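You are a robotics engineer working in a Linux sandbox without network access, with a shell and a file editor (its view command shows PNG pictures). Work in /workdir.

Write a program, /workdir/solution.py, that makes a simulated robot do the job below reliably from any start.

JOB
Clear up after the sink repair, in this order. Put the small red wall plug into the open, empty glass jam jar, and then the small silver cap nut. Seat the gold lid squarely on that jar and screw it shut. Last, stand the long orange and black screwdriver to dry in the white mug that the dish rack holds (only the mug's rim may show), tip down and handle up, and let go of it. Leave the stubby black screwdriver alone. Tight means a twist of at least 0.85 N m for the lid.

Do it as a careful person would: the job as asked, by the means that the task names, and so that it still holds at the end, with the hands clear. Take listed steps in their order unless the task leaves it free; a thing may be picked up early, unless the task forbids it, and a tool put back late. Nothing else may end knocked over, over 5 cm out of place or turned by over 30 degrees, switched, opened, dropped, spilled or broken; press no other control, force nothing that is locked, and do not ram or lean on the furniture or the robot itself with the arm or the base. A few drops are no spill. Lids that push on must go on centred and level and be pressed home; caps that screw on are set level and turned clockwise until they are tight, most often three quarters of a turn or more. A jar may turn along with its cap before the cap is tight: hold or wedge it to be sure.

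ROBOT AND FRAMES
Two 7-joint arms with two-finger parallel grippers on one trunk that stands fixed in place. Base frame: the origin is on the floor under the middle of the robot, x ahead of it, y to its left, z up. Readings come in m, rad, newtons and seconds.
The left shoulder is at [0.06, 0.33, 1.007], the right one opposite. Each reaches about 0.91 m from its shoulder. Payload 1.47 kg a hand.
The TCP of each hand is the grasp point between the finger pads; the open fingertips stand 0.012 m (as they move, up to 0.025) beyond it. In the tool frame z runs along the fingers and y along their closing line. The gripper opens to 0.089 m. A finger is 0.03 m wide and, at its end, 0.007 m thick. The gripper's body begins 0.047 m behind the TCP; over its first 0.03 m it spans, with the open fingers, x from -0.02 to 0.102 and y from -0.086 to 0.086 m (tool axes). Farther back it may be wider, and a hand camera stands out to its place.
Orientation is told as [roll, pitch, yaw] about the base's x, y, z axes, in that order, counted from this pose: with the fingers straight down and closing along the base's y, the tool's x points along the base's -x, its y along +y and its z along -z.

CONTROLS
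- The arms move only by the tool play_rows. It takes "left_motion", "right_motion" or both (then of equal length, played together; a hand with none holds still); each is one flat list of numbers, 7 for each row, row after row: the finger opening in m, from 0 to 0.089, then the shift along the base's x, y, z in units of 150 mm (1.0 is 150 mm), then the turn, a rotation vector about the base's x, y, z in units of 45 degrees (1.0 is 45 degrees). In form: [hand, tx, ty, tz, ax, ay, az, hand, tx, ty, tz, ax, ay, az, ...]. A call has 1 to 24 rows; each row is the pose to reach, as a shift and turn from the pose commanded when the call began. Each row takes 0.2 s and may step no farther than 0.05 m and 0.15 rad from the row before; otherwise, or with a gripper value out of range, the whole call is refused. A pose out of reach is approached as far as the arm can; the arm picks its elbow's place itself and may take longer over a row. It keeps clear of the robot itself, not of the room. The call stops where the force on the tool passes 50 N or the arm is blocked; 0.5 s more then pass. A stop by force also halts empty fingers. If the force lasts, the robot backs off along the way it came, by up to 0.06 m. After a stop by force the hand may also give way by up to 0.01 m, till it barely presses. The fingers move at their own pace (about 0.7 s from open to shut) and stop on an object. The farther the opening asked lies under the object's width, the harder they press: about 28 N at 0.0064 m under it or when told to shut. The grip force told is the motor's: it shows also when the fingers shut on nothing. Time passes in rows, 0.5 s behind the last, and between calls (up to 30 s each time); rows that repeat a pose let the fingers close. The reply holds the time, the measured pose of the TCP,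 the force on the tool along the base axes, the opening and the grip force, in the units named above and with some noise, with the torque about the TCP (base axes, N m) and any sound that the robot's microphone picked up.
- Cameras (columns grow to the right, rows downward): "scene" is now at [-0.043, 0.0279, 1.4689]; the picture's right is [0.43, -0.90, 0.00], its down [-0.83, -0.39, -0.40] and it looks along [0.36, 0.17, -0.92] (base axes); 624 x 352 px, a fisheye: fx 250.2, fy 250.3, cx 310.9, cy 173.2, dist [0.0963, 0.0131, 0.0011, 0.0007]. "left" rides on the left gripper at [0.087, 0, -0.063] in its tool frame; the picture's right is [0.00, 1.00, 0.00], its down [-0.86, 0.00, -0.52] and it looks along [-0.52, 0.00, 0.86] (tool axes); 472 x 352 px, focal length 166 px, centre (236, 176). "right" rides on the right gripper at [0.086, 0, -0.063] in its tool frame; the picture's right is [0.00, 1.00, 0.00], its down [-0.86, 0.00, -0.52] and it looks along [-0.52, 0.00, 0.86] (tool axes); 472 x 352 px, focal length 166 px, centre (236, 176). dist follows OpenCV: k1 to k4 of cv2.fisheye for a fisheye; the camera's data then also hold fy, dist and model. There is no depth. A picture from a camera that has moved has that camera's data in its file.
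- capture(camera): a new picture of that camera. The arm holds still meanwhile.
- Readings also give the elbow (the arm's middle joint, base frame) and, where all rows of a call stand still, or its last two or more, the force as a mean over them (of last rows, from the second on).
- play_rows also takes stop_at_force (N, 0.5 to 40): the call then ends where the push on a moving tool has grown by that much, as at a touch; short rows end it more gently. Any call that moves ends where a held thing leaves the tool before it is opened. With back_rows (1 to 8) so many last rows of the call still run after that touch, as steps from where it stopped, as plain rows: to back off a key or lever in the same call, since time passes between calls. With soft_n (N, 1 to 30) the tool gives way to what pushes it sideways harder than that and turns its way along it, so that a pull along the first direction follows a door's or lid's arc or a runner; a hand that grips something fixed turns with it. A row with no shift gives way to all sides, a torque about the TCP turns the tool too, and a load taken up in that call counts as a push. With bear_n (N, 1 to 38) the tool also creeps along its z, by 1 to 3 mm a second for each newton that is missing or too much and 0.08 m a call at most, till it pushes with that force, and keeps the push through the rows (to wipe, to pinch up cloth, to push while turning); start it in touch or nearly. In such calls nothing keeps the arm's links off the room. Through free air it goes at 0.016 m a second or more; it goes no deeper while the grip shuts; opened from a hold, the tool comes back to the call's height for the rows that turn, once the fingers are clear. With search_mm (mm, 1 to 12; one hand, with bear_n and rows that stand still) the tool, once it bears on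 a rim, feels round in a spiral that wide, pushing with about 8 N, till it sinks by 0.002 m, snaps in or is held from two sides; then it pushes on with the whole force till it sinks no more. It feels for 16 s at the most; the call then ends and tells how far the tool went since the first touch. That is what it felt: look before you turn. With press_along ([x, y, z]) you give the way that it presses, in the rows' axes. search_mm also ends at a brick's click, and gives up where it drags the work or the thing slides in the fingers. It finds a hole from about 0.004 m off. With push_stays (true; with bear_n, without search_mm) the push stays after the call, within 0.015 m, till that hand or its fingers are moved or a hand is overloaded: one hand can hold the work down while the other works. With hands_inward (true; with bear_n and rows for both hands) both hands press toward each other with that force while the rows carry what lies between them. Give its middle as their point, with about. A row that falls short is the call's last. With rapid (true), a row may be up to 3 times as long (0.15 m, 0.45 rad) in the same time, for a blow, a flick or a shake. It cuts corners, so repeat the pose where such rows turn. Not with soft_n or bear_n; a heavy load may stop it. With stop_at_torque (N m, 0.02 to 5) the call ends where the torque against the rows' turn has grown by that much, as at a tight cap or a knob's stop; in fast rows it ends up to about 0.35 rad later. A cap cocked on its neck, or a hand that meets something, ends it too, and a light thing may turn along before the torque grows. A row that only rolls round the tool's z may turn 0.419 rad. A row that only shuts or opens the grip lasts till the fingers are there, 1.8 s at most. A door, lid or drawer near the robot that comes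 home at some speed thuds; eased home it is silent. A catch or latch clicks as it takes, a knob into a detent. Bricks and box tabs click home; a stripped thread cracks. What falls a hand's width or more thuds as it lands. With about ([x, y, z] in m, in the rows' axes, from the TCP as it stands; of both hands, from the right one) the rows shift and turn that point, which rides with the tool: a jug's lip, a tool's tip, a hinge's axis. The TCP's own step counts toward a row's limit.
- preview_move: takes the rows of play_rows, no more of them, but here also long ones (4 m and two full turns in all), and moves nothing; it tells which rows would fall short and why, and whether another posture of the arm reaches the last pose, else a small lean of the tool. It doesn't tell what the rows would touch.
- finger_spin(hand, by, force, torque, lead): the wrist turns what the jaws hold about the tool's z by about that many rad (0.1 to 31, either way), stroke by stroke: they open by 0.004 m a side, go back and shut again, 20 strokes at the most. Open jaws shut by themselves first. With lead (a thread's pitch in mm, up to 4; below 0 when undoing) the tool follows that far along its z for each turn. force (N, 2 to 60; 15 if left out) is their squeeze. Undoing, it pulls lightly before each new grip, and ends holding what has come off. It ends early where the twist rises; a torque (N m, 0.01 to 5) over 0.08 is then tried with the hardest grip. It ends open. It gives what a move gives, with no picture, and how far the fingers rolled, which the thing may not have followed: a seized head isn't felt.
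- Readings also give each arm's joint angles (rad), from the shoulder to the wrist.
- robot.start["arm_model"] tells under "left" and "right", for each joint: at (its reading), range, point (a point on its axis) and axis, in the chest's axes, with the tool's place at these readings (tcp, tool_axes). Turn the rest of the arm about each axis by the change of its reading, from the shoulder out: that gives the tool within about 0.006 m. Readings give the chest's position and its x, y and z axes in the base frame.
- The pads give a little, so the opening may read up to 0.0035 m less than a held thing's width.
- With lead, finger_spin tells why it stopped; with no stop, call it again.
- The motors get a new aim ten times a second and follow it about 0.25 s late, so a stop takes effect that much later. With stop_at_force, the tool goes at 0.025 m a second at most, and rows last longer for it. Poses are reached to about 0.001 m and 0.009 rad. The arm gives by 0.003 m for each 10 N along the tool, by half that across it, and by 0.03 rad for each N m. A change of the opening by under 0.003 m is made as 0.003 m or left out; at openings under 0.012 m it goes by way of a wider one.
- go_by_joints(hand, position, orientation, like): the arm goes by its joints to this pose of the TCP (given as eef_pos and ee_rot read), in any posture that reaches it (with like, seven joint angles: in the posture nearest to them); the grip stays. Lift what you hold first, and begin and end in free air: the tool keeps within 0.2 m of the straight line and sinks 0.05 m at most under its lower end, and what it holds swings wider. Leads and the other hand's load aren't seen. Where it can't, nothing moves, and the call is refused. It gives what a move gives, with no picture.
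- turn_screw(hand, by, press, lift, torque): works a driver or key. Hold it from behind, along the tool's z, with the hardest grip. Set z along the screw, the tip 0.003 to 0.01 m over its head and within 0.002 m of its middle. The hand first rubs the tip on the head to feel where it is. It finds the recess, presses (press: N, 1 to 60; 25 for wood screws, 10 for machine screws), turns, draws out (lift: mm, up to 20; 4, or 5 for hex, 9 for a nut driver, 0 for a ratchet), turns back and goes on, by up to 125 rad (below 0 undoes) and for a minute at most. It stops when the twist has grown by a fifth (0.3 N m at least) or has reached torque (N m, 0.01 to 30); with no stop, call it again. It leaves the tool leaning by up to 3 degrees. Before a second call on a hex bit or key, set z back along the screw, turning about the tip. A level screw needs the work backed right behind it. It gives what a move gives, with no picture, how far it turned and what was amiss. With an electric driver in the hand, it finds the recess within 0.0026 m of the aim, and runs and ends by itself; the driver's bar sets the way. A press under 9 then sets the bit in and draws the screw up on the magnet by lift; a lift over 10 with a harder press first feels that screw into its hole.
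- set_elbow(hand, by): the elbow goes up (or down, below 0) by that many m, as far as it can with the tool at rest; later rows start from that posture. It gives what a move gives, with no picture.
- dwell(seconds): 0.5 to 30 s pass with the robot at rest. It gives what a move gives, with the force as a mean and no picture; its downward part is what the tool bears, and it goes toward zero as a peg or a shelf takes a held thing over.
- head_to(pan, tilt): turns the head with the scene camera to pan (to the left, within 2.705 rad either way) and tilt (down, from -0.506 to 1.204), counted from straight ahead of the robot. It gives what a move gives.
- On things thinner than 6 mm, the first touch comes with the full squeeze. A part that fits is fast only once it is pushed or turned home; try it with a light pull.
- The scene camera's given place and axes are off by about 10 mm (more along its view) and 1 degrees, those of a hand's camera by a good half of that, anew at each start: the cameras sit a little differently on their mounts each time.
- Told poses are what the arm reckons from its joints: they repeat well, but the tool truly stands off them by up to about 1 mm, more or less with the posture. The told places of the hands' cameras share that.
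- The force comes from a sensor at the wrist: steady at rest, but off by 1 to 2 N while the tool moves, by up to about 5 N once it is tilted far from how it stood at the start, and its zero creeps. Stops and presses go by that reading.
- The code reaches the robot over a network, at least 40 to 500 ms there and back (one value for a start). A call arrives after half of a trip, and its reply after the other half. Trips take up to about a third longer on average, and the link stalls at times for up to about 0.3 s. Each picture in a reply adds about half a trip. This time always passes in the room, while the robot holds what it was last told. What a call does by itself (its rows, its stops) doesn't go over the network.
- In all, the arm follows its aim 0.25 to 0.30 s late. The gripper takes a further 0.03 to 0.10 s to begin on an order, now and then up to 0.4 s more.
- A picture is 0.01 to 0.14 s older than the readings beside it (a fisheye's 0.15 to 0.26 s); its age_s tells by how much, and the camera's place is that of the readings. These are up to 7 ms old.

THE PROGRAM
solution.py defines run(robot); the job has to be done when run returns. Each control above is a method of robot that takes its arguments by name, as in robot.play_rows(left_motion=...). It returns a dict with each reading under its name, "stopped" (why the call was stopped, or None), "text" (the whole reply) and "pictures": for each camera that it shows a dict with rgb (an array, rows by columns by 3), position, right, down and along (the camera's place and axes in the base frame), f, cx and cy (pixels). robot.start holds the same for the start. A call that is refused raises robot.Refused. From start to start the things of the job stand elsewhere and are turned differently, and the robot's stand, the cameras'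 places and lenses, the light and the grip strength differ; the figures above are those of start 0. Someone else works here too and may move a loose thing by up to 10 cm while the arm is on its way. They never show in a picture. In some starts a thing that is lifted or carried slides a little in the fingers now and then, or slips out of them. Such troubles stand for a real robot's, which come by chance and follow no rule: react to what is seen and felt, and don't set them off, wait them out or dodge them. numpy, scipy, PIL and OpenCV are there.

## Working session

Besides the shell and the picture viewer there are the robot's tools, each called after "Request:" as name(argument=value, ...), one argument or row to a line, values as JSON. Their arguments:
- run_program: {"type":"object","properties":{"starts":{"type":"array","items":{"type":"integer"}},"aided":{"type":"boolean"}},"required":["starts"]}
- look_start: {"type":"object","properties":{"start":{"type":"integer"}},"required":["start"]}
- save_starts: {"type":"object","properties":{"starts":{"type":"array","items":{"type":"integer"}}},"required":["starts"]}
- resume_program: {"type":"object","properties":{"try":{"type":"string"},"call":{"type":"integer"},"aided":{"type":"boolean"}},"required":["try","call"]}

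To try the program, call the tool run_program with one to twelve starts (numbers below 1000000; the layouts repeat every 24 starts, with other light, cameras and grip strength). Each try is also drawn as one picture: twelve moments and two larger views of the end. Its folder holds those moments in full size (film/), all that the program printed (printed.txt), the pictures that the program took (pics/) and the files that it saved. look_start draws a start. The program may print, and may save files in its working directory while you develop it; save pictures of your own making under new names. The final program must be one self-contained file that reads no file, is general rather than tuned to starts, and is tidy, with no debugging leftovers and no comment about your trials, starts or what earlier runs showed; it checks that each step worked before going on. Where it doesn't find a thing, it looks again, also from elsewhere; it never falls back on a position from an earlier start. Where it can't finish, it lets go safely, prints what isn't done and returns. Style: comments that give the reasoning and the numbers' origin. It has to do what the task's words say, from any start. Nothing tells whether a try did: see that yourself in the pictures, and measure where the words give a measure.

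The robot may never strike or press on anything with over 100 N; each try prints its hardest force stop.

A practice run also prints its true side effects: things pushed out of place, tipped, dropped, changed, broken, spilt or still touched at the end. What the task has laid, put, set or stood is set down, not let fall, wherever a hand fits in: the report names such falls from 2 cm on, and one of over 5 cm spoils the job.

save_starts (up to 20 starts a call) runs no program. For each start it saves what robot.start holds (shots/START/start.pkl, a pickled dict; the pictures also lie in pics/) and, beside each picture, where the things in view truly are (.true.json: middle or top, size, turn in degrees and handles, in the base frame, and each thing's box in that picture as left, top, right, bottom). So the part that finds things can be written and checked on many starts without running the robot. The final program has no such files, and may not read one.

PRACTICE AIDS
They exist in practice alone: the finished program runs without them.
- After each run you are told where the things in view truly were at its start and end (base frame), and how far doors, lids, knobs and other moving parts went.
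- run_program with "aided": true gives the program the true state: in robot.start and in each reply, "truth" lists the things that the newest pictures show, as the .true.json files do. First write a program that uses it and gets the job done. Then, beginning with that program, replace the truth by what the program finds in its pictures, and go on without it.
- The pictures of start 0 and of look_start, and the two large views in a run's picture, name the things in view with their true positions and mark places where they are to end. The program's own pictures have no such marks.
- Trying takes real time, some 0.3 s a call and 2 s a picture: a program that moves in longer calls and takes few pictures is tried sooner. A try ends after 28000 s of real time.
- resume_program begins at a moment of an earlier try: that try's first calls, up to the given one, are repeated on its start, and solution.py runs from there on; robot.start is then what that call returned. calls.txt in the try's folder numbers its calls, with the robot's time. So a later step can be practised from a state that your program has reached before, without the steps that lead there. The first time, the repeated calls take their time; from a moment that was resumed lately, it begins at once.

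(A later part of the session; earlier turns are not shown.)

```bash
cd /workdir; cat dev/src/p4_room.py; cat dev/tail.py; cat dev/build.sh
```

```text
# ---------------------------------------------------------------- the room

CAMERA = np.array([0.087, 0.0, -0.063])     # in the tool frame
REACH_DOWN = 0.76       # the arm's 0.91 m, less what a hand that points down takes away

# The furniture as boxes (x0, x1, y0, y1, bottom, top), measured from the middle of the
# mug and from the counter, and rounded outward.
FURNITURE = [
    (-0.108, -0.05, -0.215, 0.02, 0, 0.156),    # the caddy on the rack's front
    (-0.112, 0.3, -0.285, 0.14, 0, 0.025),      # the rack's tray
    (-0.06, 0.3, -0.285, 0.14, 0, 0.158),       # its basket, up to the rail
    (-0.03, 0.3, -0.29, -0.245, 0, 0.195),      # its two handles
    (-0.03, 0.3, 0.10, 0.145, 0, 0.195),
    (0.04, 0.3, -0.02, 0.10, 0, 0.222),         # the green beaker
    (0.15, 1, -2, 2, 0, 1),                     # the board and the wall
    (0.04, 0.3, -1.0, -0.285, 0, 0.36),         # the utensils and the jars beside them
    (-0.08, 0.3, 0.25, 0.5, 0, 0.34),           # the tap
    (-0.14, 1, -2, 2, 0.49, 2),                 # the wall cupboard with its handles
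]
BOWLS = [(-0.08, -0.455, 0.058, 0.072), (-0.05, -0.653, 0.07, 0.085)]   # x, y, top, radius
FRONT_EDGE, SINK_EDGE = -0.40, 0.13     # x of the counter's edge and y of the sink's, likewise

# Poses (TCP, yaw, pitch, roll) over the counter's front strip for the left hand, mirrored
# for the right. Turning about all three axes is what shows a camera's mounting error.
SURVEY = [((0.50, 0.15, 0.24), 0.1, 0, 0), ((0.47, 0.12, 0.19), 0.3, -0.1, -0.4),
          ((0.49, 0.04, 0.21), 1.3, -0.1, 0), ((0.47, 0.04, 0.20), 2.6, -0.2, 0),
          ((0.49, 0.12, 0.23), 3.2, -0.45, 0), ((0.49, 0.08, 0.21), 4.4, -0.1, 0)]


def camera_at(place, axes):
    return Pose(place - axes @ CAMERA, axes)


class Room:
    """What is known of the room, and the looking that keeps it known."""

    def __init__(self, robot):
        self.robot, self.reply = robot, robot.start
        self.top = COUNTER_GUESS
        self.mug = None             # the middle of its rim; the furniture counts from it
        self.surveyed = False
        self.stencils = dict(STENCILS)
        self.loose = set(SHAPES)    # what should be standing or lying on the counter
        self.things = {}            # the latest sight of each of those
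        self.doubted = {name: [] for name in SHAPES}    # places where it then was not
        self.dropped = {}           # where a thing left the fingers, till it is found again
        self.dice = np.random.default_rng(0)
        self.shake = 0.0            # noise on the options' costs, so that a new try differs
        self.left, self.right = self.hands = Hand(self, "left"), Hand(self, "right")
        self.left.other, self.right.other = self.right, self.left

    def call(self, control, **arguments):
        """Run a control; returns why it stopped early, or None."""
        try:
            self.reply = getattr(self.robot, control)(**arguments)
        except self.robot.Refused as refusal:
            raise Trouble(f"{control} was refused: {refusal}") from None
        return self.reply["stopped"]

    def counter(self):
        # The door under the counter stands ajar, about 6 cm out from the edge.
        edge = 0.25 if self.mug is None else self.mug[0] + FRONT_EDGE - 0.06
        return Solid.box(edge, 2, -2, 2, 0, self.top)

    def furniture(self):
        if self.mug is None:    # until the rack is found, keep to the counter's front strip
            return [Solid.box(0.595, 2, -2, 2, 0, 3)]
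        x, y, z = *self.mug[:2], self.top
        return ([Solid.box(*np.add(box, (x, x, y, y, z, z))) for box in FURNITURE]
                + [Solid(x + dx, y + dy, 0, z + top, radius) for dx, dy, top, radius in BOWLS])

    def solids_of(self, name):
        sight = self.things[name]
        return [Solid(*(sight.p + (first + last) / 2 * heading(sight.yaw))[:2], 0,
                      self.top + height, radius, (last - first) / 2, 0, sight.yaw)
                for first, last, radius, height in SHAPES[name]]

    def gaps(self, points, ignore=()):
        """Each point's distance to the nearest solid, apart from the counter."""
        solids = self.furniture() + [Solid.box(-0.2, 0.02, -0.08, 0.08, 0, 1.56),   # the head
                                     Solid.box(-0.1, 0.17, -0.45, 0.45, 0, 0.76)]   # the trunk
        solids += [s for name in self.things if name not in ignore for s in self.solids_of(name)]
        if not self.surveyed or "jar" not in self.things:
            solids.append(Solid.box(0.3, 2, -0.6, 0.35, 0, self.top + 0.105))
        return np.min([solid.distance(points) for solid in solids], 0)

    def spot(self, name, view, near=None):
        """The thing's sight in one picture: close to `near`, or anywhere on the open counter."""
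        stencil, (x, y, _) = self.stencils[name], self.mug
        cell = 0.004 if name in ("driver", "stubby") else 0.0025
        if near is None:
            area = x - 0.48, x + 0.1, y - 0.85, y + 0.32
        else:
            area = np.repeat(near[:2], 2) + np.tile([-1, 1], 2) * (stencil.reach + 0.025)
        points = grid(*area, self.top + stencil.height, cell)
        allowed = ((points[..., 0] > x + FRONT_EDGE + 0.017) & (points[..., 1] < y + SINK_EDGE + 0.03)
                   & view.covers(points))
        if near is not None:
            allowed &= np.linalg.norm(points - near, axis=-1) < 0.022
        # What has twice turned out not to be the thing only looks like it.
        allowed &= sum(apart(points.T, place).T < 0.02 for place in self.doubted[name]) < 2
        # A thing cannot be inside the furniture, or inside something bigger.
        bigger = [other for other in list(SHAPES)[:list(SHAPES).index(name)] if other in self.things]
        low = points * [1, 1, 0] + self.top * UP
        for solid in self.furniture() + [s for other in bigger for s in self.solids_of(other)]:
            allowed[allowed] &= solid.distance(low[allowed]) > (0.016 if name == "nut" else 0.006)
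        if not allowed.any():
            return None
        sight = stencil.find(view, points, allowed)
        # It takes more to believe in a new place than to bear out a known one.
        return sight if sight.score > stencil.least - 0.12 * (near is not None) else None

    def notice(self, view, wanted=None):
        """Bring what one picture shows up to date; returns whether it shows the wanted thing."""
        seen = set()
        for name in [name for name in SHAPES if name in self.loose]:
            old = self.things.get(name)
            sight = old and self.spot(name, view, old.p)
            if sight:
                # An obstacle keeps its best sight; a target needs the latest.
                self.things[name] = sight if name == wanted or sight.score > old.score else old
            elif not old or view.covers(old.p[None, None]):
                sight = self.spot(name, view)
                if sight and (not old or name == wanted or sight.score > 0.7):
                    self.things[name] = sight
            if sight:
                seen.add(name)
        return wanted in seen

    def park(self, hand):
        """Take a hand out to its side, clear of the counter and of the other arm's work."""
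        place = np.array([0.33, 0.52 * hand.side, self.top + 0.27])
        if np.linalg.norm(hand.pose.p - place) > 0.03:
            hand.follow(hand.plan([(0, [Pose(place, downward(yaw))]) for yaw in ALL_ROUND[::4]]))

    def calibrate(self, hand):
        """Look over the counter with one hand and calibrate its camera; returns the views."""
        self.park(hand.other)
        side, views = hand.side, []
        # The things lie around the middle and to the right; on the left the sink begins.
        middle = np.array([0, 0 if side > 0 else -0.08, self.top])
        for shift in (0, -0.05 * Y * side, -0.04 * X):
            for place, yaw, pitch, roll in SURVEY:
                place = middle + shift + np.multiply(place, (1, side, 1))
                plan = hand.plan([(abs(off), [Pose(place, downward(side * yaw + off, pitch, side * roll))])
                                  for off in (0, 0.25, -0.25, 0.5, -0.5)])
                if plan and plan.cost < 1.5:
                    hand.follow(plan)
                    views.append(hand.look())
            mount, top, agreeing = calibrate(views, self.top)
            if agreeing >= 60:
                hand.mount, self.top = mount, top
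                return views
        raise Trouble(f"the {hand.name} camera could not be calibrated on the counter")

    def find_mug(self):
        """Find the mug from afar, over the rack's rail, from two places that must agree."""
        hand, sights = self.left, []
        for y, height in ((0.10, 0.42), (0.25, 0.42), (-0.02, 0.45), (0.17, 0.47), (0.33, 0.45)):
            pose = camera_at(np.array([0.52, y, self.top + height]), level(-0.3, 0.6))
            hand.follow(hand.plan([(0, [pose])]))
            sight = STENCILS["mug"].find(
                hand.look(), grid(0.6, 1.0, -0.25, 0.5, self.top + MUG_HEIGHT, 0.002))
            if sight.score > STENCILS["mug"].least:
                if any(apart(sight.p, earlier.p) < 0.012 for earlier in sights):
                    self.mug = sight.p
                    return
                sights.append(sight)
        raise Trouble("the mug was not found")

    def survey(self):
        views = self.calibrate(self.left)
        self.find_mug()
        views += self.calibrate(self.right)
        for name in SHAPES:
            # Trust the place that most pictures agree on, and the best picture of it.
            sights = [sight for sight in (self.spot(name, view) for view in views) if sight]
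            if sights:
                self.things[name] = max(sights, key=lambda sight: sight.score + sum(
                    other.score for other in sights if apart(other.p, sight.p) < 0.012))
        self.surveyed = True

    def look_down(self, place, height):
        """A picture from straight over a place, as (hand, view), or None if out of reach."""
        # A hand with a load does the looking itself rather than wait beyond the counter.
        for hand in ([hand for hand in self.hands if hand.load]
                     or sorted(self.hands, key=lambda hand: apart(hand.pose.p, place))):
            if apart(hand.shoulder, place) < REACH_DOWN:
                self.park(hand.other)
                # At a pitch of -0.5 the camera looks straight down.
                plan = hand.plan([(pitch + 0.5, [camera_at(
                    np.array([*place[:2], self.top + height]), downward(yaw, pitch))])
                    for yaw in ALL_ROUND[::3] for pitch in (-0.5, -0.25, 0)], least=0.015)
                if plan:
                    hand.follow(plan)
                    return hand, hand.look()
        return None

    def where(self, name):
        """The thing's sight. If none is known, search the counter from its last place outward."""
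        if name in self.things:
            return self.things[name]
        x, y, _ = self.mug
        last = self.dropped.get(name, ([(x - 0.25, y - 0.25)] + self.doubted[name])[-1])
        spots = [(min(last[0], x - 0.17), last[1])] + [
            (x + dx, y + dy) for dx in (-0.21, -0.33) for dy in (0, -0.16, -0.32, -0.48, -0.64)]
        for place in sorted(spots, key=lambda place: apart(place, last)):
            looked = self.look_down(place, 0.32)
            if looked and self.notice(looked[1], name):
                self.dropped.pop(name, None)
                return self.things[name]
        self.doubted[name] = []
        raise Trouble(f"the {name} was not found")

    def doubt(self, name):
        """Forget a place at which the thing has turned out not to be."""
        self.doubted[name].append(self.things.pop(name).p)

    def lose(self, name, place):
        self.loose.add(name)
        self.dropped[name] = place


# ======== development logging only
import pickle, time as _time
np.set_printoptions(precision=3, suppress=True, linewidth=200)
_LOG=[]; _CALLS=[]; _STATE={}; _TRUE={}; _N={'plug':'wall plug','nut':'cap nut','lid':'lid','jar':'empty jam jar','driver':'cross screwdriver','stubby':'stubby screwdriver'}
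_calls=[0]; _rooms=[]
_look0,_call0,_run0,_init0=Hand.look,Room.call,run,Room.__init__
def _snap(s):
    return dict(top=s.top,mug=s.mug,things={k:tuple(t) for k,t in s.things.items()},loose=set(s.loose),closed=s.stencils['jar'] is LID_ON_JAR,dropped=dict(s.dropped),
        hands={h.name:(h.mount,h.asked,h.load and (h.load.name,h.load.pose.p,h.load.pose.R,h.load.width)) for h in (s.left,s.right)},
        start={k:s.robot.start[k] for k in('arm_model','chest position','chest axes')})
def _restore(robot,st,n):
    robot.start.update(st['start']); s=Room(robot); s.top,s.mug,s.loose,s.surveyed=st['top'],st['mug'],st['loose'],True
    s.things={k:Sight(*t) for k,t in st['things'].items()}; _calls[0]=n; s.dropped=st.get('dropped',{})
    if st.get('closed'): s.stencils['jar']=LID_ON_JAR
    for h in (s.left,s.right):
        h.mount,h.asked,l=st['hands'][h.name]; h.load=l and Load(l[0],Pose(l[1],l[2]),l[3])
    return s
def _init(s,robot):
    _init0(s,robot); _rooms.append(s)
    cap=robot.capture
    class W:
        def __getattr__(w,k): return getattr(robot,k)
        def capture(w,camera):
            r=cap(camera=camera); _calls[0]+=1; s._cap=r; return r
    s.robot=W()
def _look(s,*a):
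    import sys
    v=_look0(s,*a); r=s.room._cap; tag=sys._getframe(1).f_code.co_name
    if tag=='look_down': tag=sys._getframe(2).f_code.co_name
    _LOG.append((tag,s.name,r['pictures'][s.name],r.get('truth'),s.pose.p,s.pose.R,s.width,s.mount,s.room.top,_calls[0],s.load and (s.load.name,s.load.pose.p,s.load.pose.R),s.room.mug,{k:tuple(t) for k,t in s.room.things.items()}))
    for t in r.get('truth') or []:
        n=t['name']
        if n not in _N.values(): continue
        o=_TRUE.get(n); c=np.array(t['centre'])
        if s.load and n==_N[s.load.name]:
            own=s.load.pose.to_base(0.058*X if s.load.name=='driver' else 0*X)
            print(f'#{_calls[0]} held {n[-6:]}',((s.pose.to_local(c)-own)*1000).round(0),'tilt',t['tilt'],'w',s.width)
        elif o is not None and (np.linalg.norm(c-o['centre'])>0.004 or (n not in('wall plug','cap nut') and (abs((t['yaw']-o['yaw']+180)%360-180)>2 or abs(t['tilt']-o['tilt'])>1))):
            print(f'#{_calls[0]} true {n[-6:]}',o['centre'],'->',t['centre'],'yaw',t['yaw'],'tilt',t['tilt'])
        _TRUE[n]=t
    return v
def _call(s,c,**k):
    _calls[0]+=1; st=_call0(s,c,**k)
    _CALLS.append((_calls[0],c,k,{a:b for a,b in s.reply.items() if a not in('pictures','truth')})); _STATE[_calls[0]]=_snap(s)
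    if c=='go_by_joints':
        d=np.abs(np.array(s.reply[k['hand']+'_joint angles'])-k['like']).max()
        if d>0.15: print(f'   #{_calls[0]} posture off {d:.2f}',np.array(k['like']))
    ex=[l for l in s.reply['text'].split('\n') if not l.startswith(('left_','right_','chest','head pan','time','left joints','right joints','stopped'))]
    if (st and 'stop_at_force' not in k) or ex: print(f'   #{_calls[0]} {c}',st,ex)
    return st
Hand.look,Room.call,Room.__init__=_look,_call,_init
_feel0,_near0,_print0=Hand.feel,Stencil.near,print
def _feel(s,*a,**k):
    import sys
    r=_feel0(s,*a,**k); _print0(f'  ~{sys._getframe(1).f_code.co_name}',None if r is None else round(r*1000,1),end=''); return r
Hand.feel=_feel
def print(*a,**k):
    _print0(*(a if str(a[0]).lstrip().startswith('#') else (f'\n@{_calls[0]}',)+a),**k)
_twist0=twist_lid
def twist_lid(hand,*a):
    n=len(_CALLS); r=_twist0(hand,*a); z=0; o=[]
    for c in _CALLS[n:]:
        m=c[3][hand.name+'_moment'][2]
        if 'bear_n' in c[2]: o.append(f'{m-z:.2f}'.lstrip('0'))
        elif c[3][hand.name+'_finger_force']<5:
            z=m
            if o and o[-1]!='|': o.append('|')
    print('grip',hand.other.reading('finger_force'),*o); return r
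def run(robot):
    import sys,traceback
    out=sys.stdout; sys.stdout=open('out.txt','w')
    try: _run0(robot)
    except Exception: traceback.print_exc(file=sys.stdout); print('CRASH',file=out)
    finally:
        print('cpu',round(_time.process_time())); sys.stdout.close(); sys.stdout=out
        pickle.dump(_LOG,open('log.pkl','wb')); pickle.dump(_CALLS,open('calls.pkl','wb')); pickle.dump(_STATE,open('state.pkl','wb'))
#!/bin/bash
cd /workdir; cat dev/src/p[0-9]_*.py > solution.py; [ "$1" = clean ] || cat dev/${1:-tail}.py >> solution.py; python3 -m py_compile solution.py && wc -l solution.py
```

```bash
cd /workdir; cat dev/src/p5_job.py
```

```text
# ---------------------------------------------------------------- taking and laying

Grasp = namedtuple("Grasp", "opening closed narrowest widest gap")
# The opening to come with, the usual width, the widths that show a sound grip (the pads
# give up to 3.5 mm), and how far over the counter the fingertips close.
GRASPS = {"plug": Grasp(0.020, 0.009, 0.005, 0.012, 0.0012),
          "nut": Grasp(0.036, 0.018, 0.012, 0.022, 0.0012),
          "lid": Grasp(0.086, 0.065, 0.061, 0.068, 0.0015),
          "driver": Grasp(0.058, 0.034, 0.026, 0.038, 0.002)}
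STANDOFF = 0.085        # from here the camera shows the thing large and clear of the fingers


def leans(yaws, pitches, rolls=(0,), best_pitch=0.0):
    """All mixes as (cost, yaw, pitch, roll). A roll lifts one finger, so it costs more."""
    return [(2 * abs(pitch - best_pitch) + 3 * abs(roll), yaw, pitch, roll)
            for yaw, pitch, roll in itertools.product(yaws, pitches, rolls)]


# Yaws count from the thing's own. A lean lets the hand keep clear of what stands close by.
ROLLS = (0, 0.2, -0.2, 0.4, -0.4)
LEANS = {"plug": leans((0, np.pi), (0, 0.15, -0.15, 0.3, -0.3, 0.45, -0.45), (0, 0.1, -0.1, 0.2, -0.2)),
         "nut": leans(ALL_ROUND[::3], (0, 0.15, -0.15, 0.3, -0.3, 0.45, -0.45)),
         "lid": leans(ALL_ROUND[::3], (0, 0.2, -0.2, 0.4, -0.4)),
         "driver": leans((0, np.pi), (0, 0.2, -0.2, 0.4, -0.4, 0.6, -0.6), ROLLS)}


def lowest(axes, opening):
    """How far under the TCP the lowest corner of the fingertips is."""
    half = opening / 2 + 0.007
    return abs(axes[2, 0]) * 0.015 + abs(axes[2, 1]) * half - axes[2, 2] * finger_reach(opening)


def approach(room, hand, name, options, opening=None, least=0.005):
    """Go to where a move toward a thing begins; `options` makes the moves from its sight.

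    The thing may have been moved, so a plan is only returned once a new picture from its
    first pose bears it out. None if this hand has no room or reach.
    """
    how = dict(opening=opening, least=least, ignore=[name], touching=True)
    for _ in range(6):
        sight = room.where(name)
        room.park(hand.other)
        plan = hand.plan(options(sight), **how)
        if plan is None:
            return None
        hand.follow(plan)
        if opening:
            hand.grip(opening)
        if not room.notice(hand.look(), name):
            room.doubt(name)
            continue
        plan = hand.plan([option for option in options(room.things[name])
                          if hand.pose.is_near(option[1][0], 0.02, 0.14)], stay=True, **how)
        if plan:
            return plan
    raise Trouble(f"the {name} was never where it had been seen")


def take(room, hand, name, ways):
    """Pick a thing off the counter in one of these ways. False if none suits this hand."""
    grasp = GRASPS[name]

    def options(sight):
        for cost, yaw, pitch, roll in ways:
            axes = downward(sight.yaw + yaw, pitch, roll)
            z = room.top + grasp.gap + max(lowest(axes, grasp.opening), lowest(axes, grasp.closed))
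            # The line of the fingers runs through the thing's middle.
            pose = Pose(sight.p + axes[:, 2] * (z - sight.p[2]) / axes[2, 2], axes)
            yield cost, [pose.backed(STANDOFF), pose]

    plan = approach(room, hand, name, options, grasp.opening, 0.003)
    if plan is None:
        return False
    above, goal = plan.poses
    hand.move(above)
    hand.way_out = [above]
    # The counter's touch gives the height more finely than the pictures do.
    slack = goal.p[2] - room.top - lowest(goal.R, grasp.opening)
    late = hand.feel(goal.moved(-slack * UP))
    if late is None or late < -0.0055:
        raise Trouble(f"the fingers did not come down to the counter round the {name}")
    top = hand.pose.p[2] - lowest(goal.R, grasp.opening)
    if goal.R[2, 2] < -0.98:    # the fingertips' model is exact only for an upright hand
        room.top = top
    hand.move(Pose([*goal.p[:2], hand.pose.p[2] + slack], goal.R))
    width = hand.grip(0)
    if not grasp.narrowest < width < grasp.widest:
        hand.grip(grasp.opening)
        room.doubt(name)
        raise Trouble(f"the fingers closed to {width * 1000:.0f} mm, which is not the {name}")
    sight = room.things.pop(name)
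    # The fingers centre it along their closing line.
    middle = hand.pose.to_local([*sight.p[:2], top + STENCILS[name].height]) * [1, 0, 1]
    hand.load = Load(name, Pose(middle, hand.pose.R.T @ turn(UP, sight.yaw)), width)
    room.loose.discard(name)
    room.dropped.pop(name, None)
    hand.withdraw()
    return True


def let_go(hand, by):
    """Open a little first, so that the thing settles between the fingers."""
    width, hand.load = hand.load.width, None
    hand.grip(width + 0.005)
    if by > 0.005:
        hand.grip(width + by)


def lay_down(room, hand):
    """Lay the held thing on a free part of the counter that both hands reach well."""
    name, (x, y, _) = hand.load.name, room.mug
    grasp, options = GRASPS[name], []
    for dx, dy, yaw in itertools.product((-0.32, -0.27, -0.22), np.arange(-0.4, 0.07, 0.04),
                                         ALL_ROUND[::3]):
        thing = Pose([x + dx, y + dy, room.top + STENCILS[name].height], turn(UP, yaw))
        outline = np.concatenate([thing.to_base(strip(a, b, 0)) for a, b, _, _ in SHAPES[name]])
        free = min(room.gaps(outline).min(), outline[:, 0].min() - x - FRONT_EDGE,
                   y + SINK_EDGE - outline[:, 1].max()) - SHAPES[name][0][2]
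        # The driver is for the left hand, which takes it best with the tip away.
        cost = (3 * abs(thing.p[1] - 0.1) + 0.5 * (1 - np.cos(yaw)) if name == "driver"
                else 3 * abs(thing.p[1]))
        if free > 0.015:
            pose = hand.carrying(thing)
            options.append((cost + 20 * max(0.06 - free, 0), [pose.moved(0.06 * UP), pose], thing))
    room.park(hand.other)
    plan = hand.plan(options, grasp.opening, 0.005, touching=True)
    hand.follow(plan)
    hand.way_out = [plan.poses[0]]
    # A thing that has slid in the fingers touches down early, by less than a pad's length.
    if hand.feel(plan.poses[1], before=0.02, beyond=0.012) is None:
        raise Trouble(f"the {name} did not touch down on the counter")
    let_go(hand, grasp.opening - grasp.closed)
    thing = plan.option[2]
    room.things[name] = Sight(thing.p, bearing(thing.R[:, 0]), 1.0)
    room.loose.add(name)
    room.doubted[name] = []
    hand.way_out = [hand.pose.backed(STANDOFF)]
    hand.withdraw()


def fetch(room, name, options):
    """Bring a thing over the jar. Returns the hand, and its plan from among the options.

    If no one hand reaches both places, the thing is handed on by way of the counter.
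    """
    for _ in range(3):
        hand = next((hand for hand in room.hands if hand.load), None)
        if hand is None:
            places = room.where("jar").p, room.where(name).p
            hands = sorted(room.hands, key=lambda h: max(apart(h.shoulder, p) for p in places))
            hand = next((hand for hand in hands if take(room, hand, name, LEANS[name])), None)
        if hand is None:
            raise Trouble(f"neither hand has room to take the {name}")
        plan = approach(room, hand, "jar", partial(options, hand))
        if plan:
            return hand, plan
        lay_down(room, hand)
    raise Trouble(f"neither hand can bring the {name} to the jar")


# ---------------------------------------------------------------- into the jar

def in_jar(room, name):
    """Whether the thing shows on the jar's floor, all of which is seen through the mouth."""
    for height in (0.24, 0.21, 0.27):
        looked = room.look_down(room.where("jar").p, height)
        if looked and not room.notice(looked[1], "jar"):
            room.doubt("jar")
        elif looked and IN_JAR[name].near(looked[1], room.top, room.things["jar"].p, 0.028):
            room.loose.discard(name)
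            return True
    return False


def jar_round_fingers(room, hand):
    """Whether the near third of the jar's collar shows in front of the fingers."""
    view, jar = hand.look(np.inf), STENCILS["jar"]
    facing = bearing(view.pose.p - room.things["jar"].p) - np.pi / 3
    arc = Stencil(jar.height, [facing], jar.least, jar.cues[0])
    return arc.near(view, room.top, room.things["jar"].p, 0.008) is not None


def put_in_jar(room, name):
    def options(hand, jar):
        # The fingers thicken toward the hand. They touch the 54 mm mouth with the TCP 80 mm
        # over the counter at an opening of 12 mm, and 86 mm over it at 20 mm. This leaves
        # room to open by 5 mm, and 4 mm of height for being off centre.
        height = 0.071 + 0.78 * (hand.width + 0.005) + 0.004
        for cost, yaw, pitch, _ in leans(ALL_ROUND[::3], (0, 0.1, -0.1, 0.2, -0.2)):
            mouth = Pose([*jar.p[:2], room.top + JAR_HEIGHT], downward(yaw, pitch))
            low = mouth.backed(height - JAR_HEIGHT + 0.02 * abs(pitch))
            yield cost, [low.backed(0.1), low.backed(0.06), low]

    if name in room.dropped and in_jar(room, name):
        return
    hand, plan = fetch(room, name, options)
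    look, above, low = plan.poses
    hand.move(above)
    hand.way_out = [look]
    if hand.line(low, 0.004, stop_at_force=2.5):
        # Within 15 mm of the end the thing is well inside, and only the fingers rub.
        if np.linalg.norm(hand.pose.p - low.p) > 0.015:
            raise Trouble(f"the {name} or the fingers met the jar's rim")
        hand.move(hand.pose.backed(0.004))
    if not jar_round_fingers(room, hand):
        raise Trouble("the jar is not round the fingers")
    load = hand.load
    let_go(hand, 0.005)
    if hand.grip(0) > 0.6 * load.width:
        hand.load = load
        raise Trouble(f"the {name} did not leave the fingers")
    hand.withdraw()
    if not in_jar(room, name):
        room.lose(name, low.p)
        raise Trouble(f"the {name} does not show in the jar")


# ---------------------------------------------------------------- the lid

LID_TOP = LID_SEAT + LID_HEIGHT


def jar_hangs_on(hand, lid_only):
    """Lift the lid and weigh it. On its seat it catches and, after 6 mm, takes up the 2 N jar."""
    hand.move(hand.pose.moved(0.012 * UP), step=0.004, hold=3)
    return hand.reading("force")[2] < lid_only - 1.0


def lower_lid(hand, seated):
    """Bring the held lid down on its seat, by light touches: a push would tilt it in the pads."""
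    hand.move(seated.moved(0.028 * UP))
    hand.move(seated.moved(0.028 * UP), hold=3)
    hand.way_out = [seated.moved(0.06 * UP)]
    lid_only, ahead = hand.reading("force")[2], bearing(seated.R[:, 0])
    # The lid has some 1.5 mm of play round the neck, about as much as the aim may be off.
    for off in [0 * X] + [0.002 * heading(ahead + k * np.pi / 3) for k in (0, 3, 1, 4, 2, 5)]:
        aim = seated.moved(off)
        hand.move(Pose([*aim.p[:2], hand.pose.p[2]], aim.R))
        late = hand.feel(aim, before=0.04, beyond=0.005)
        if late is None:
            raise Trouble("the lid came down on nothing")
        # On the rim it touches 10 mm early, but so does a seated lid that slid in the fingers.
        if late > -0.003:
            return
        touch = hand.pose
        if jar_hangs_on(hand, lid_only):
            hand.feel(touch, before=0.02)
            return
    raise Trouble("the lid did not go down over the jar's neck")


def lid_is_seated(room):
    """Look for the lid on the jar and feel its height. One that sits high is taken off again."""
    looked = room.look_down(room.things["jar"].p, 0.24)
    sight = looked and LID_ON_JAR.near(looked[1], room.top, room.things["jar"].p, 0.03)
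    if not sight:
        return False
    # Fingertips 40 mm apart touch near the lid's edge, so they find a high side too.
    hand, feeler = looked[0], 0.04
    tops = [Pose([*sight.p[:2], room.top + LID_TOP + finger_reach(feeler)], downward(yaw))
            for yaw in ALL_ROUND[::3]]
    hand.grip(feeler)
    plan = hand.plan([(0, [top.moved(0.04 * UP), top]) for top in tops], WIDE_OPEN, 0.005, ["jar"])
    hand.follow(plan)
    above, top = plan.poses
    hand.way_out = [above]
    late = hand.feel(top, before=0.02)
    hand.withdraw()
    if late is None:
        return False
    room.loose.discard("lid")
    if late > -0.002:
        room.stencils["jar"] = LID_ON_JAR
        room.things["jar"] = sight
        return True
    grasp = GRASPS["lid"]
    hand.grip(grasp.opening)
    hand.way_out = [above]
    hand.move(top.moved((-late - 0.012) * UP), step=0.01, stop_at_force=3)
    width = hand.grip(0)
    if not grasp.narrowest < width < grasp.widest:
        hand.grip(grasp.opening)
        room.lose("lid", sight.p)
        raise Trouble("the lid sits askew on the jar and could not be taken")
    middle = (finger_reach(width) + LID_HEIGHT - STENCILS["lid"].height - 0.012) * UP
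    hand.load = Load("lid", Pose(middle, hand.pose.R.T), width)
    room.dropped.pop("lid", None)
    hand.withdraw()
    lay_down(room, hand)
    raise Trouble("the lid sat high on the jar")


def seat_lid(room):
    def options(hand, jar):
        for yaw in ALL_ROUND[::3]:
            seated = hand.carrying(Pose([*jar.p[:2], room.top + LID_ON_JAR.height], turn(UP, yaw)))
            # Standing back from the jar, the camera sees its collar past the lid.
            look = seated.moved(0.06 * UP - 0.06 * heading(bearing(seated.R[:, 0])))
            yield 0, [look, seated.moved(0.028 * UP), seated]

    if "lid" in room.dropped and "jar" in room.things and lid_is_seated(room):
        return
    hand, plan = fetch(room, "lid", options)
    lower_lid(hand, plan.poses[-1])
    let_go(hand, 0.02)
    room.lose("lid", hand.pose.p)
    hand.withdraw()
    if not lid_is_seated(room):
        raise Trouble("the lid does not show on the jar")


TIGHT = 0.85            # N m, as the job says
TWIST_AIM = 1.0         # leaves room for the torque reading's error


def hold_jar(room):
    """Grip the jar's body from the side, under the lid; returns the hand."""
    jar = room.things["jar"].p
    for hand in room.hands:
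        room.park(hand.other)
        options = []
        for yaw, dip in itertools.product(np.arange(-1.7, 0.4, 0.15), (0.03, 0.12)):
            # At 58 mm the level hand clears the counter and stays under the jar's shoulder.
            hold = Pose([*jar[:2], room.top + 0.058], level(hand.side * yaw, dip)).backed(0.005)
            options.append((2 * dip, [hold.backed(0.07).moved(0.06 * UP), hold.backed(0.07), hold]))
        hand.grip(WIDE_OPEN)
        plan = hand.plan(options, WIDE_OPEN, 0.005, ["jar"])
        if plan:
            high, beside, hold = plan.poses
            hand.follow(plan)
            hand.way_out = [high]
            hand.move(beside, stop_at_force=5)
            hand.way_out = [beside, high]
            hand.move(hold, step=0.01, stop_at_force=3)
            if not 0.07 < hand.grip(0) < 0.079:
                raise Trouble("the fingers did not close on the jar")
            return hand
    raise Trouble("neither hand has room to hold the jar")


def twist_lid(hand, first, last):
    """Turn the lid clockwise in strokes between two poses; returns the greatest twist."""
    sweep, best, stalled = np.linalg.norm(first.step_to(last)[1]), 0.0, 0
    # Three full turns are more than any jam jar's thread has.
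    for _ in range(int(6 * np.pi / sweep)):
        hand.move(first, step=0.01, swing=0.3)
        hand.move(first)
        zero, turned, before = hand.reading("moment")[2], 0.0, best
        if not GRASPS["lid"].narrowest < hand.grip(0) < GRASPS["lid"].widest:
            raise Trouble("the fingers did not close on the lid")
        while turned < sweep - 0.01 and best < TWIST_AIM:
            # Once the lid bites, the twist grows by up to 0.2 N m in 0.06 rad. The push keeps
            # the lid on its thread; where the grips slip, more of it makes the counter help.
            turned = min(sweep, turned + (0.3 if best < 0.15 else 0.06))
            hand.line(Pose(hand.pose.p, turn(UP, -turned) @ first.R), swing=0.08, hold=2,
                      bear_n=4 + 4 * min(stalled, 2))
            best = max(best, hand.reading("moment")[2] - zero)
        hand.grip(GRASPS["lid"].opening - 0.004)
        stalled += best > 0.5 and best < before + 0.15
        if best >= TWIST_AIM or stalled > 4:
            break
    return best


def screw_lid(room):
    looked = room.look_down(room.where("jar").p, 0.24)
    if looked and not room.notice(looked[1], "jar"):
        room.doubt("jar")
        room.where("jar")
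    try:
        holder = hold_jar(room)
        hand, jar, grasp = holder.other, room.things["jar"].p, GRASPS["lid"]
        # The pads cover the lid down to 1.5 mm over its foot. The camera is best kept on the
        # side away from the holding hand.
        z, away = room.top + LID_SEAT + 0.0015 + finger_reach(grasp.closed), bearing(-holder.pose.R[:, 2])
        hand.grip(grasp.opening - 0.004)
        plan = hand.plan([
            (1 - half, [Pose([*jar[:2], z + 0.08], downward(yaw + half))]
             + [Pose([*jar[:2], z], downward(yaw + part * half)) for part in (1, 0.5, 0, -0.5, -1)])
            for yaw in away + np.array([0, 0.3, -0.3, 0.6, -0.6])
            for half in (0.75, 0.6, 0.45, 0.3)], grasp.closed, 0.004, ["jar"])
        hand.follow(plan)
        # The holding fingers have centred the jar between them.
        sight = LID_ON_JAR.near(hand.look(room.top + LID_TOP), room.top, jar, 0.02)
        if not sight:
            raise Trouble("the lid does not show on the held jar")
        room.things["jar"] = sight
        first, last = (plan.poses[k].moved((sight.p - jar) * [1, 1, 0]) for k in (1, -1))
        hand.move(first.moved(0.03 * UP))
        hand.way_out = [Pose(first.p + 0.08 * UP, plan.poses[3].R)]
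        twist = twist_lid(hand, first, last)
    finally:
        # The upper hand leaves first, and the jar is let go before its holder backs away.
        for hand in sorted(room.hands, key=lambda hand: hand.pose.R[2, 2]):
            if hand.way_out:
                hand.grip(WIDE_OPEN)
                hand.withdraw()
                room.park(hand)
    if twist < TIGHT + 0.04:
        raise Trouble(f"the lid's twist only came to {twist:.2f} N m")
    print(f"The lid was tightened with {twist:.2f} N m.")


# ---------------------------------------------------------------- the screwdriver

# The handle is the heavy end, so the driver has to lean on something. It is set down
# leaning 13 degrees toward the rack's front rail, which runs 53 mm before the mug's middle,
# and a little along it, so that it settles between the rail and the mug's rim.
DRIVER_DOWN = unit(np.array([0.21, 0.10, -1.0]))
DRIVER_FOOT = np.array([-0.009, -0.010, MUG_FLOOR - MUG_HEIGHT])    # from the rim's middle


def look_at_mug(room, back):
    """A picture from over the rack's rail, about `back` before the mug."""
    hand = room.left
    room.park(hand.other)
    hand.follow(hand.plan([
        (5 * abs(more) + abs(yaw + 0.4), [camera_at(np.array(
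            [room.mug[0] - back - more, room.mug[1] + 0.03, room.top + 0.33 + 0.3 * (back + more)]),
            level(yaw, dip))])
        for more in (0, 0.04, 0.08) for yaw in (-0.7, -0.4, -0.1) for dip in (0.4, 0.6)]))
    return hand.look()


def driver_stands(room, view):
    """Whether the handle's end shows on some line that runs in by the mug's mouth to its floor."""
    def disc(z, radius, cell):
        points = grid(-radius, radius + 1e-6, -radius, radius + 1e-6, z, cell).reshape(-1, 3)
        return room.mug + points[np.hypot(*points.T[:2]) <= radius]

    mouth, floor = disc(0, 0.034, 0.002), disc(MUG_FLOOR - MUG_HEIGHT, 0.028, 0.014)
    down = unit(floor[:, None] - mouth).reshape(-1, 3)
    grips = np.repeat(floor, len(mouth), 0) - DRIVER_TIP * down
    return HANDLE_END.scores(view, grips, down[..., None]).max() > HANDLE_END.least


def take_driver(room, hand):
    """Take the driver with the camera at the handle's end, which puts it on top when upright."""
    ways = leans([0], (0.17, 0.05, 0.3), ROLLS, best_pitch=0.17)
    if take(room, hand, "driver", ways):
        return
    # Where it lies the wrong way round or too far off, it is first laid down afresh.
    for helper in room.hands:
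        if take(room, helper, "driver", LEANS["driver"]):
            lay_down(room, helper)
            if take(room, hand, "driver", ways):
                return
    raise Trouble("there is no room to take the driver by its handle")


def upright(hand, tip, down, yaw):
    """The pose that has the held driver's tip there and pointing `down`, fingers toward yaw."""
    def frame(along, ahead):
        side = unit(np.cross(along, ahead))
        return np.c_[along, side, np.cross(along, side)]

    R = frame(down, heading(yaw)) @ frame(hand.load.pose.R[:, 0], UP).T
    return Pose(tip - R @ hand.load.pose.to_base(DRIVER_TIP * X), R)


def driver_options(room, hand):
    """Ways to turn the driver upright low over the open counter and carry it into the mug."""
    # 190 mm over the counter the tip clears the rail and the caddy by 30 mm.
    over = np.array([*room.mug[:2], room.top + 0.19])
    for dx, dy in itertools.product((-0.17, -0.21, -0.25), (-0.13, -0.05, -0.21, 0.02)):
        high = over + [dx, dy, 0]
        if room.gaps(high - np.outer([0.16, 0.1, 0], UP)).min() < 0.05:
            continue
        for yaw in np.arange(-1.1, 0.3, 0.15):
            final = upright(hand, room.mug + DRIVER_FOOT + [0.005, 0, 0.008], DRIVER_DOWN, yaw)
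            yield 3 * apart((dx, dy), (-0.21, -0.13)), [
                upright(hand, high - 0.15 * UP, -UP, yaw), upright(hand, high, -UP, yaw),
                upright(hand, over, -UP, yaw),
                upright(hand, over - 0.10 * UP, unit(DRIVER_DOWN - UP), yaw),
                final, final.backed(0.08).moved(0.01 * UP)]


def stand_driver(room):
    hand = room.left
    if room.right.load:
        lay_down(room, room.right)
    if not hand.load:
        if "driver" not in room.dropped or apart(room.dropped["driver"], room.mug) < 0.08:
            view = look_at_mug(room, 0.04)
            sight = STENCILS["mug"].near(view, room.top, room.mug, 0.03)
            room.mug = sight.p if sight else room.mug
        if "driver" in room.dropped and apart(room.dropped["driver"], room.mug) < 0.08:
            if any(driver_stands(room, look_at_mug(room, back)) for back in (0.14, 0.2)):
                return
        take_driver(room, hand)
    plan = hand.plan(driver_options(room, hand), 0.055, 0.005, touching=True)
    hand.follow(plan)
    _, high, over, inside, final, _ = plan.poses
    hand.move(high, step=0.04)
    hand.way_out = [high]
    hand.move(over, step=0.04)
    hand.way_out = [over, high]
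    hand.move(inside, step=0.01, stop_at_force=3)
    hand.way_out = [inside, over, high]
    if hand.line(final, 0.005, stop_at_force=3):
        # A driver that has slid down in the fingers meets the floor early.
        if np.linalg.norm(hand.pose.p - final.p) > 0.025:
            raise Trouble("the driver met something on its way into the mug")
        hand.move(hand.pose.moved(0.006 * UP))
    if hand.feel(hand.pose.moved(-0.005 * X), beyond=0.02, force=2) is None:
        raise Trouble("the driver's handle did not come to the rail")
    hand.move(hand.pose.moved(0.001 * X))
    if hand.feel(Pose([*hand.pose.p[:2], final.p[2] - 0.008], final.R), before=0.04) is None:
        raise Trouble("the driver's tip did not reach the mug's floor")
    let_go(hand, 0.02)
    room.lose("driver", room.mug)
    hand.way_out = [hand.pose.backed(0.08).moved(0.01 * UP)]
    hand.withdraw()
    room.call("dwell", seconds=2)   # it may still be settling
    if not driver_stands(room, hand.look()):
        raise Trouble("the driver does not show upright in the mug")


# ---------------------------------------------------------------- the whole job

STEPS = [("find the things", Room.survey),
         ("put the wall plug into the jar", partial(put_in_jar, name="plug")),
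         ("put the cap nut into the jar", partial(put_in_jar, name="nut")),
         ("seat the lid", seat_lid),
         ("screw the lid tight", screw_lid),
         ("stand the screwdriver in the mug", stand_driver)]


def clear_hands(room, empty):
    """Bring both hands into free air and, with `empty`, lay down what they hold."""
    for hand, _ in itertools.product(room.hands, range(3)):
        try:
            hand.withdraw()
            if empty and hand.load:
                lay_down(room, hand)
        except Trouble as trouble:
            print(f"While clearing the {hand.name} hand: {trouble}.")


def persevere(room, what, step):
    """Try a step until it has worked, starting each time from what is then seen."""
    for failures in range(8):
        room.shake = 0.3 * max(failures - 1, 0)
        try:
            step(room)
            return True
        except Trouble as trouble:
            print(f"Trying to {what}: {trouble}.")
            # The first new try keeps the grip; the one after it takes the thing afresh.
            clear_hands(room, empty=failures % 2 == 1)
    return False


def run(robot):
    room = Room(robot)
    left_to_do = list(STEPS)
    # The steps have an order, so none is begun while the one before it is undone.
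    while left_to_do and persevere(room, *left_to_do[0]):
        left_to_do.pop(0)
    clear_hands(room, empty=True)
    persevere(room, "take the hands away", lambda room: [room.park(hand) for hand in room.hands])
    print("Not done: " + "; ".join(what for what, _ in left_to_do) + "." if left_to_do
          else "All steps are done.")
```

```bash
cd /workdir; dev/build.sh
```

```text
1668 solution.py
```

Request:
run_program(
  starts=[0,20],
  aided=true,
)

```text
start 0: the program ran to its end; ended at 329 s after 180 calls; force stops 0; side effects: none; picture: runs/021_start0/film.png
truly, at the start (base frame, m): wall plug middle [0.426, 0.092, 0.935], turned -113.0 degrees; empty jam jar middle [0.394, -0.103, 0.979], turned -117.0 degrees; cap nut middle [0.554, -0.064, 0.938], turned -40.0 degrees; cross screwdriver middle [0.47, 0.19, 0.945], turned 0.0 degrees; lid middle [0.47, 0.01, 0.937], turned 0.0 degrees; stubby screwdriver middle [0.44, -0.26, 0.946], turned 0.0 degrees; mug middle [0.737, 0.214, 1.005], turned 100.0 degrees
truly, at the end (base frame, m): wall plug middle [0.402, -0.08, 0.938], turned -116.0 degrees; empty jam jar middle [0.393, -0.101, 0.979], turned -126.0 degrees; cap nut middle [0.392, -0.102, 0.942], turned -4.0 degrees; cross screwdriver middle [0.705, 0.179, 1.063], turned 28.0 degrees; stubby screwdriver middle [0.44, -0.26, 0.946], turned 0.0 degrees; grey bowl middle [0.685, -0.453, 0.962], turned 0.0 degrees
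truly, parts that move: glass wall cupboard flap turns from 0 (shut) to 85 (open) degrees: 0 at the start, 0 to 0 on the way, 0 at the end; sink tap spout turns from 0 (shut) to 60 (open) degrees: 0 at the start, 0 to 0 on the way, 0 at the end; sink tap lever turns from 0 (shut) to 40 (open) degrees: 0 at the start, 0 to 0 on the way, 0 at the end

start 20: the program ran to its end; ended at 363 s after 173 calls; force stops 0; side effects: none; picture: runs/021_start20/film.png
truly, at the start (base frame, m): wall plug middle [0.422, 0.134, 0.935], turned -76.0 degrees; empty jam jar middle [0.449, -0.171, 0.979], turned -32.0 degrees; cap nut middle [0.556, -0.07, 0.938], turned -77.0 degrees; cross screwdriver middle [0.489, 0.203, 0.945], turned -166.0 degrees; stubby screwdriver middle [0.49, -0.26, 0.946], turned 0.0 degrees; lid middle [0.52, 0.01, 0.937], turned 0.0 degrees; dip bowl middle [0.705, -0.255, 0.96], turned 0.0 degrees
truly, at the end (base frame, m): empty jam jar middle [0.45, -0.17, 0.979], turned -31.0 degrees; cap nut middle [0.444, -0.167, 0.942], turned -65.0 degrees; cross screwdriver middle [0.756, 0.18, 1.063], turned 22.0 degrees; stubby screwdriver middle [0.49, -0.26, 0.946], turned 0.0 degrees; lid middle [0.45, -0.17, 1.024], turned -16.0 degrees
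truly, parts that move: glass wall cupboard flap turns from 0 (shut) to 85 (open) degrees: 0 at the start, 0 to 0 on the way, 0 at the end; sink tap spout turns from 0 (shut) to 60 (open) degrees: 0 at the start, 0 to 0 on the way, 0 at the end; sink tap lever turns from 0 (shut) to 40 (open) degrees: 0 at the start, 0 to 0 on the way, 0 at the end
```

```bash
cd /workdir; cat runs/021_start0/out.txt; echo; cat runs/021_start20/out.txt
```

```text
   #15 posture off 0.16 [ 0.896 -0.106 -0.128  1.687 -0.118  1.182  1.433]
  ~take -1.6#44 held l plug [-1. -1. -0.] tilt 8 w 0.0081
#47 held l plug [-0. -0.  0.] tilt 8 w 0.0081
#52 true l plug [0.396, -0.106, 0.995] -> [0.4, -0.081, 0.938] yaw -106.0 tilt 43
  ~take 0.6#64 held ap nut [-0. -0. -2.] tilt 1 w 0.0168
#67 held ap nut [-1. -0. -2.] tilt 1 w 0.0168
#72 true ap nut [0.394, -0.102, 1.003] -> [0.393, -0.104, 0.942] yaw 5.0 tilt 0
  ~take 0.2#83 held lid [2. 0. 1.] tilt 0 w 0.0639
  ~lower_lid -9.9  ~lower_lid -9.9  ~lower_lid 0.3#98 true lid [0.392, -0.045, 1.086] -> [0.393, -0.103, 1.025] yaw -90.0 tilt 0
  ~lid_is_seated 0.3
@147 grip 22.8 .03 .04 | .06 .06 | .23 .38 .52 .62 .76 .87 | .81 .42 .87 .97 1.00 |

@154 The lid was tightened with 1.00 N m.
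#156 true am jar [0.393, -0.103, 0.979] -> [0.393, -0.101, 0.979] yaw -126.0 tilt 0
#159 true lid [0.393, -0.103, 1.025] -> [0.393, -0.101, 1.024] yaw 155.0 tilt 0
  ~take -0.7  ~stand_driver 2.0  ~stand_driver -1.6#179 true driver [0.47, 0.19, 0.945] -> [0.705, 0.179, 1.063] yaw 28.0 tilt 93

@180 All steps are done.

@180 cpu 48

   #15 posture off 0.16 [ 0.834 -0.106 -0.063  1.69  -0.11   1.177  1.429]
   #21 posture off 0.16 [ 0.821 -0.039 -0.578  1.495 -0.021  1.679 -2.551]
  ~take -0.7#43 held l plug [ 2.  1. -1.] tilt 2 w 0.0076
#46 held l plug [ 2. -0. -0.] tilt 2 w 0.0076
#51 true l plug [0.451, -0.171, 0.993] -> [0.437, -0.156, 0.938] yaw -55.0 tilt 30
  ~take -0.2#62 held ap nut [-2.  0. -2.] tilt 3 w 0.0168
#65 held ap nut [-2.  0. -2.] tilt 3 w 0.0168
#70 true ap nut [0.446, -0.17, 1.003] -> [0.443, -0.167, 0.942] yaw -65.0 tilt 0
  ~take 0.3#82 held lid [ 0. -0.  2.] tilt 1 w 0.0644
  ~lower_lid -9.3  ~lower_lid -9.4  ~lower_lid 0.7#97 true lid [0.5, -0.201, 1.086] -> [0.45, -0.17, 1.025] yaw 90.0 tilt 0
  ~lid_is_seated 0.2   #108 posture off 0.24 [ 1.224  0.016 -0.344  2.132 -1.483  1.419  2.359]

@137 grip 27.6 .05 .07 .06 .03 | .29 .41 .52 .68 .78 .88 .99 1.00 |
   #145 posture off 0.30 [ 1.642 -1.271 -0.5    1.586 -0.978  2.557  2.335]

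@145 The lid was tightened with 1.00 N m.
   #146 posture off 0.23 [ 2.053 -1.263 -1.021  1.784 -1.771  1.417  0.99 ]
   #147 posture off 0.21 [ 2.259 -1.213 -1.21   1.636 -1.853  1.178  0.814]
#148 true lid [0.45, -0.169, 1.025] -> [0.45, -0.17, 1.024] yaw -16.0 tilt 0
  ~take -0.0  ~stand_driver 1.9  ~stand_driver -6.4#172 true driver [0.489, 0.203, 0.945] -> [0.756, 0.18, 1.063] yaw 22.0 tilt 93

@173 All steps are done.

@173 cpu 46
```

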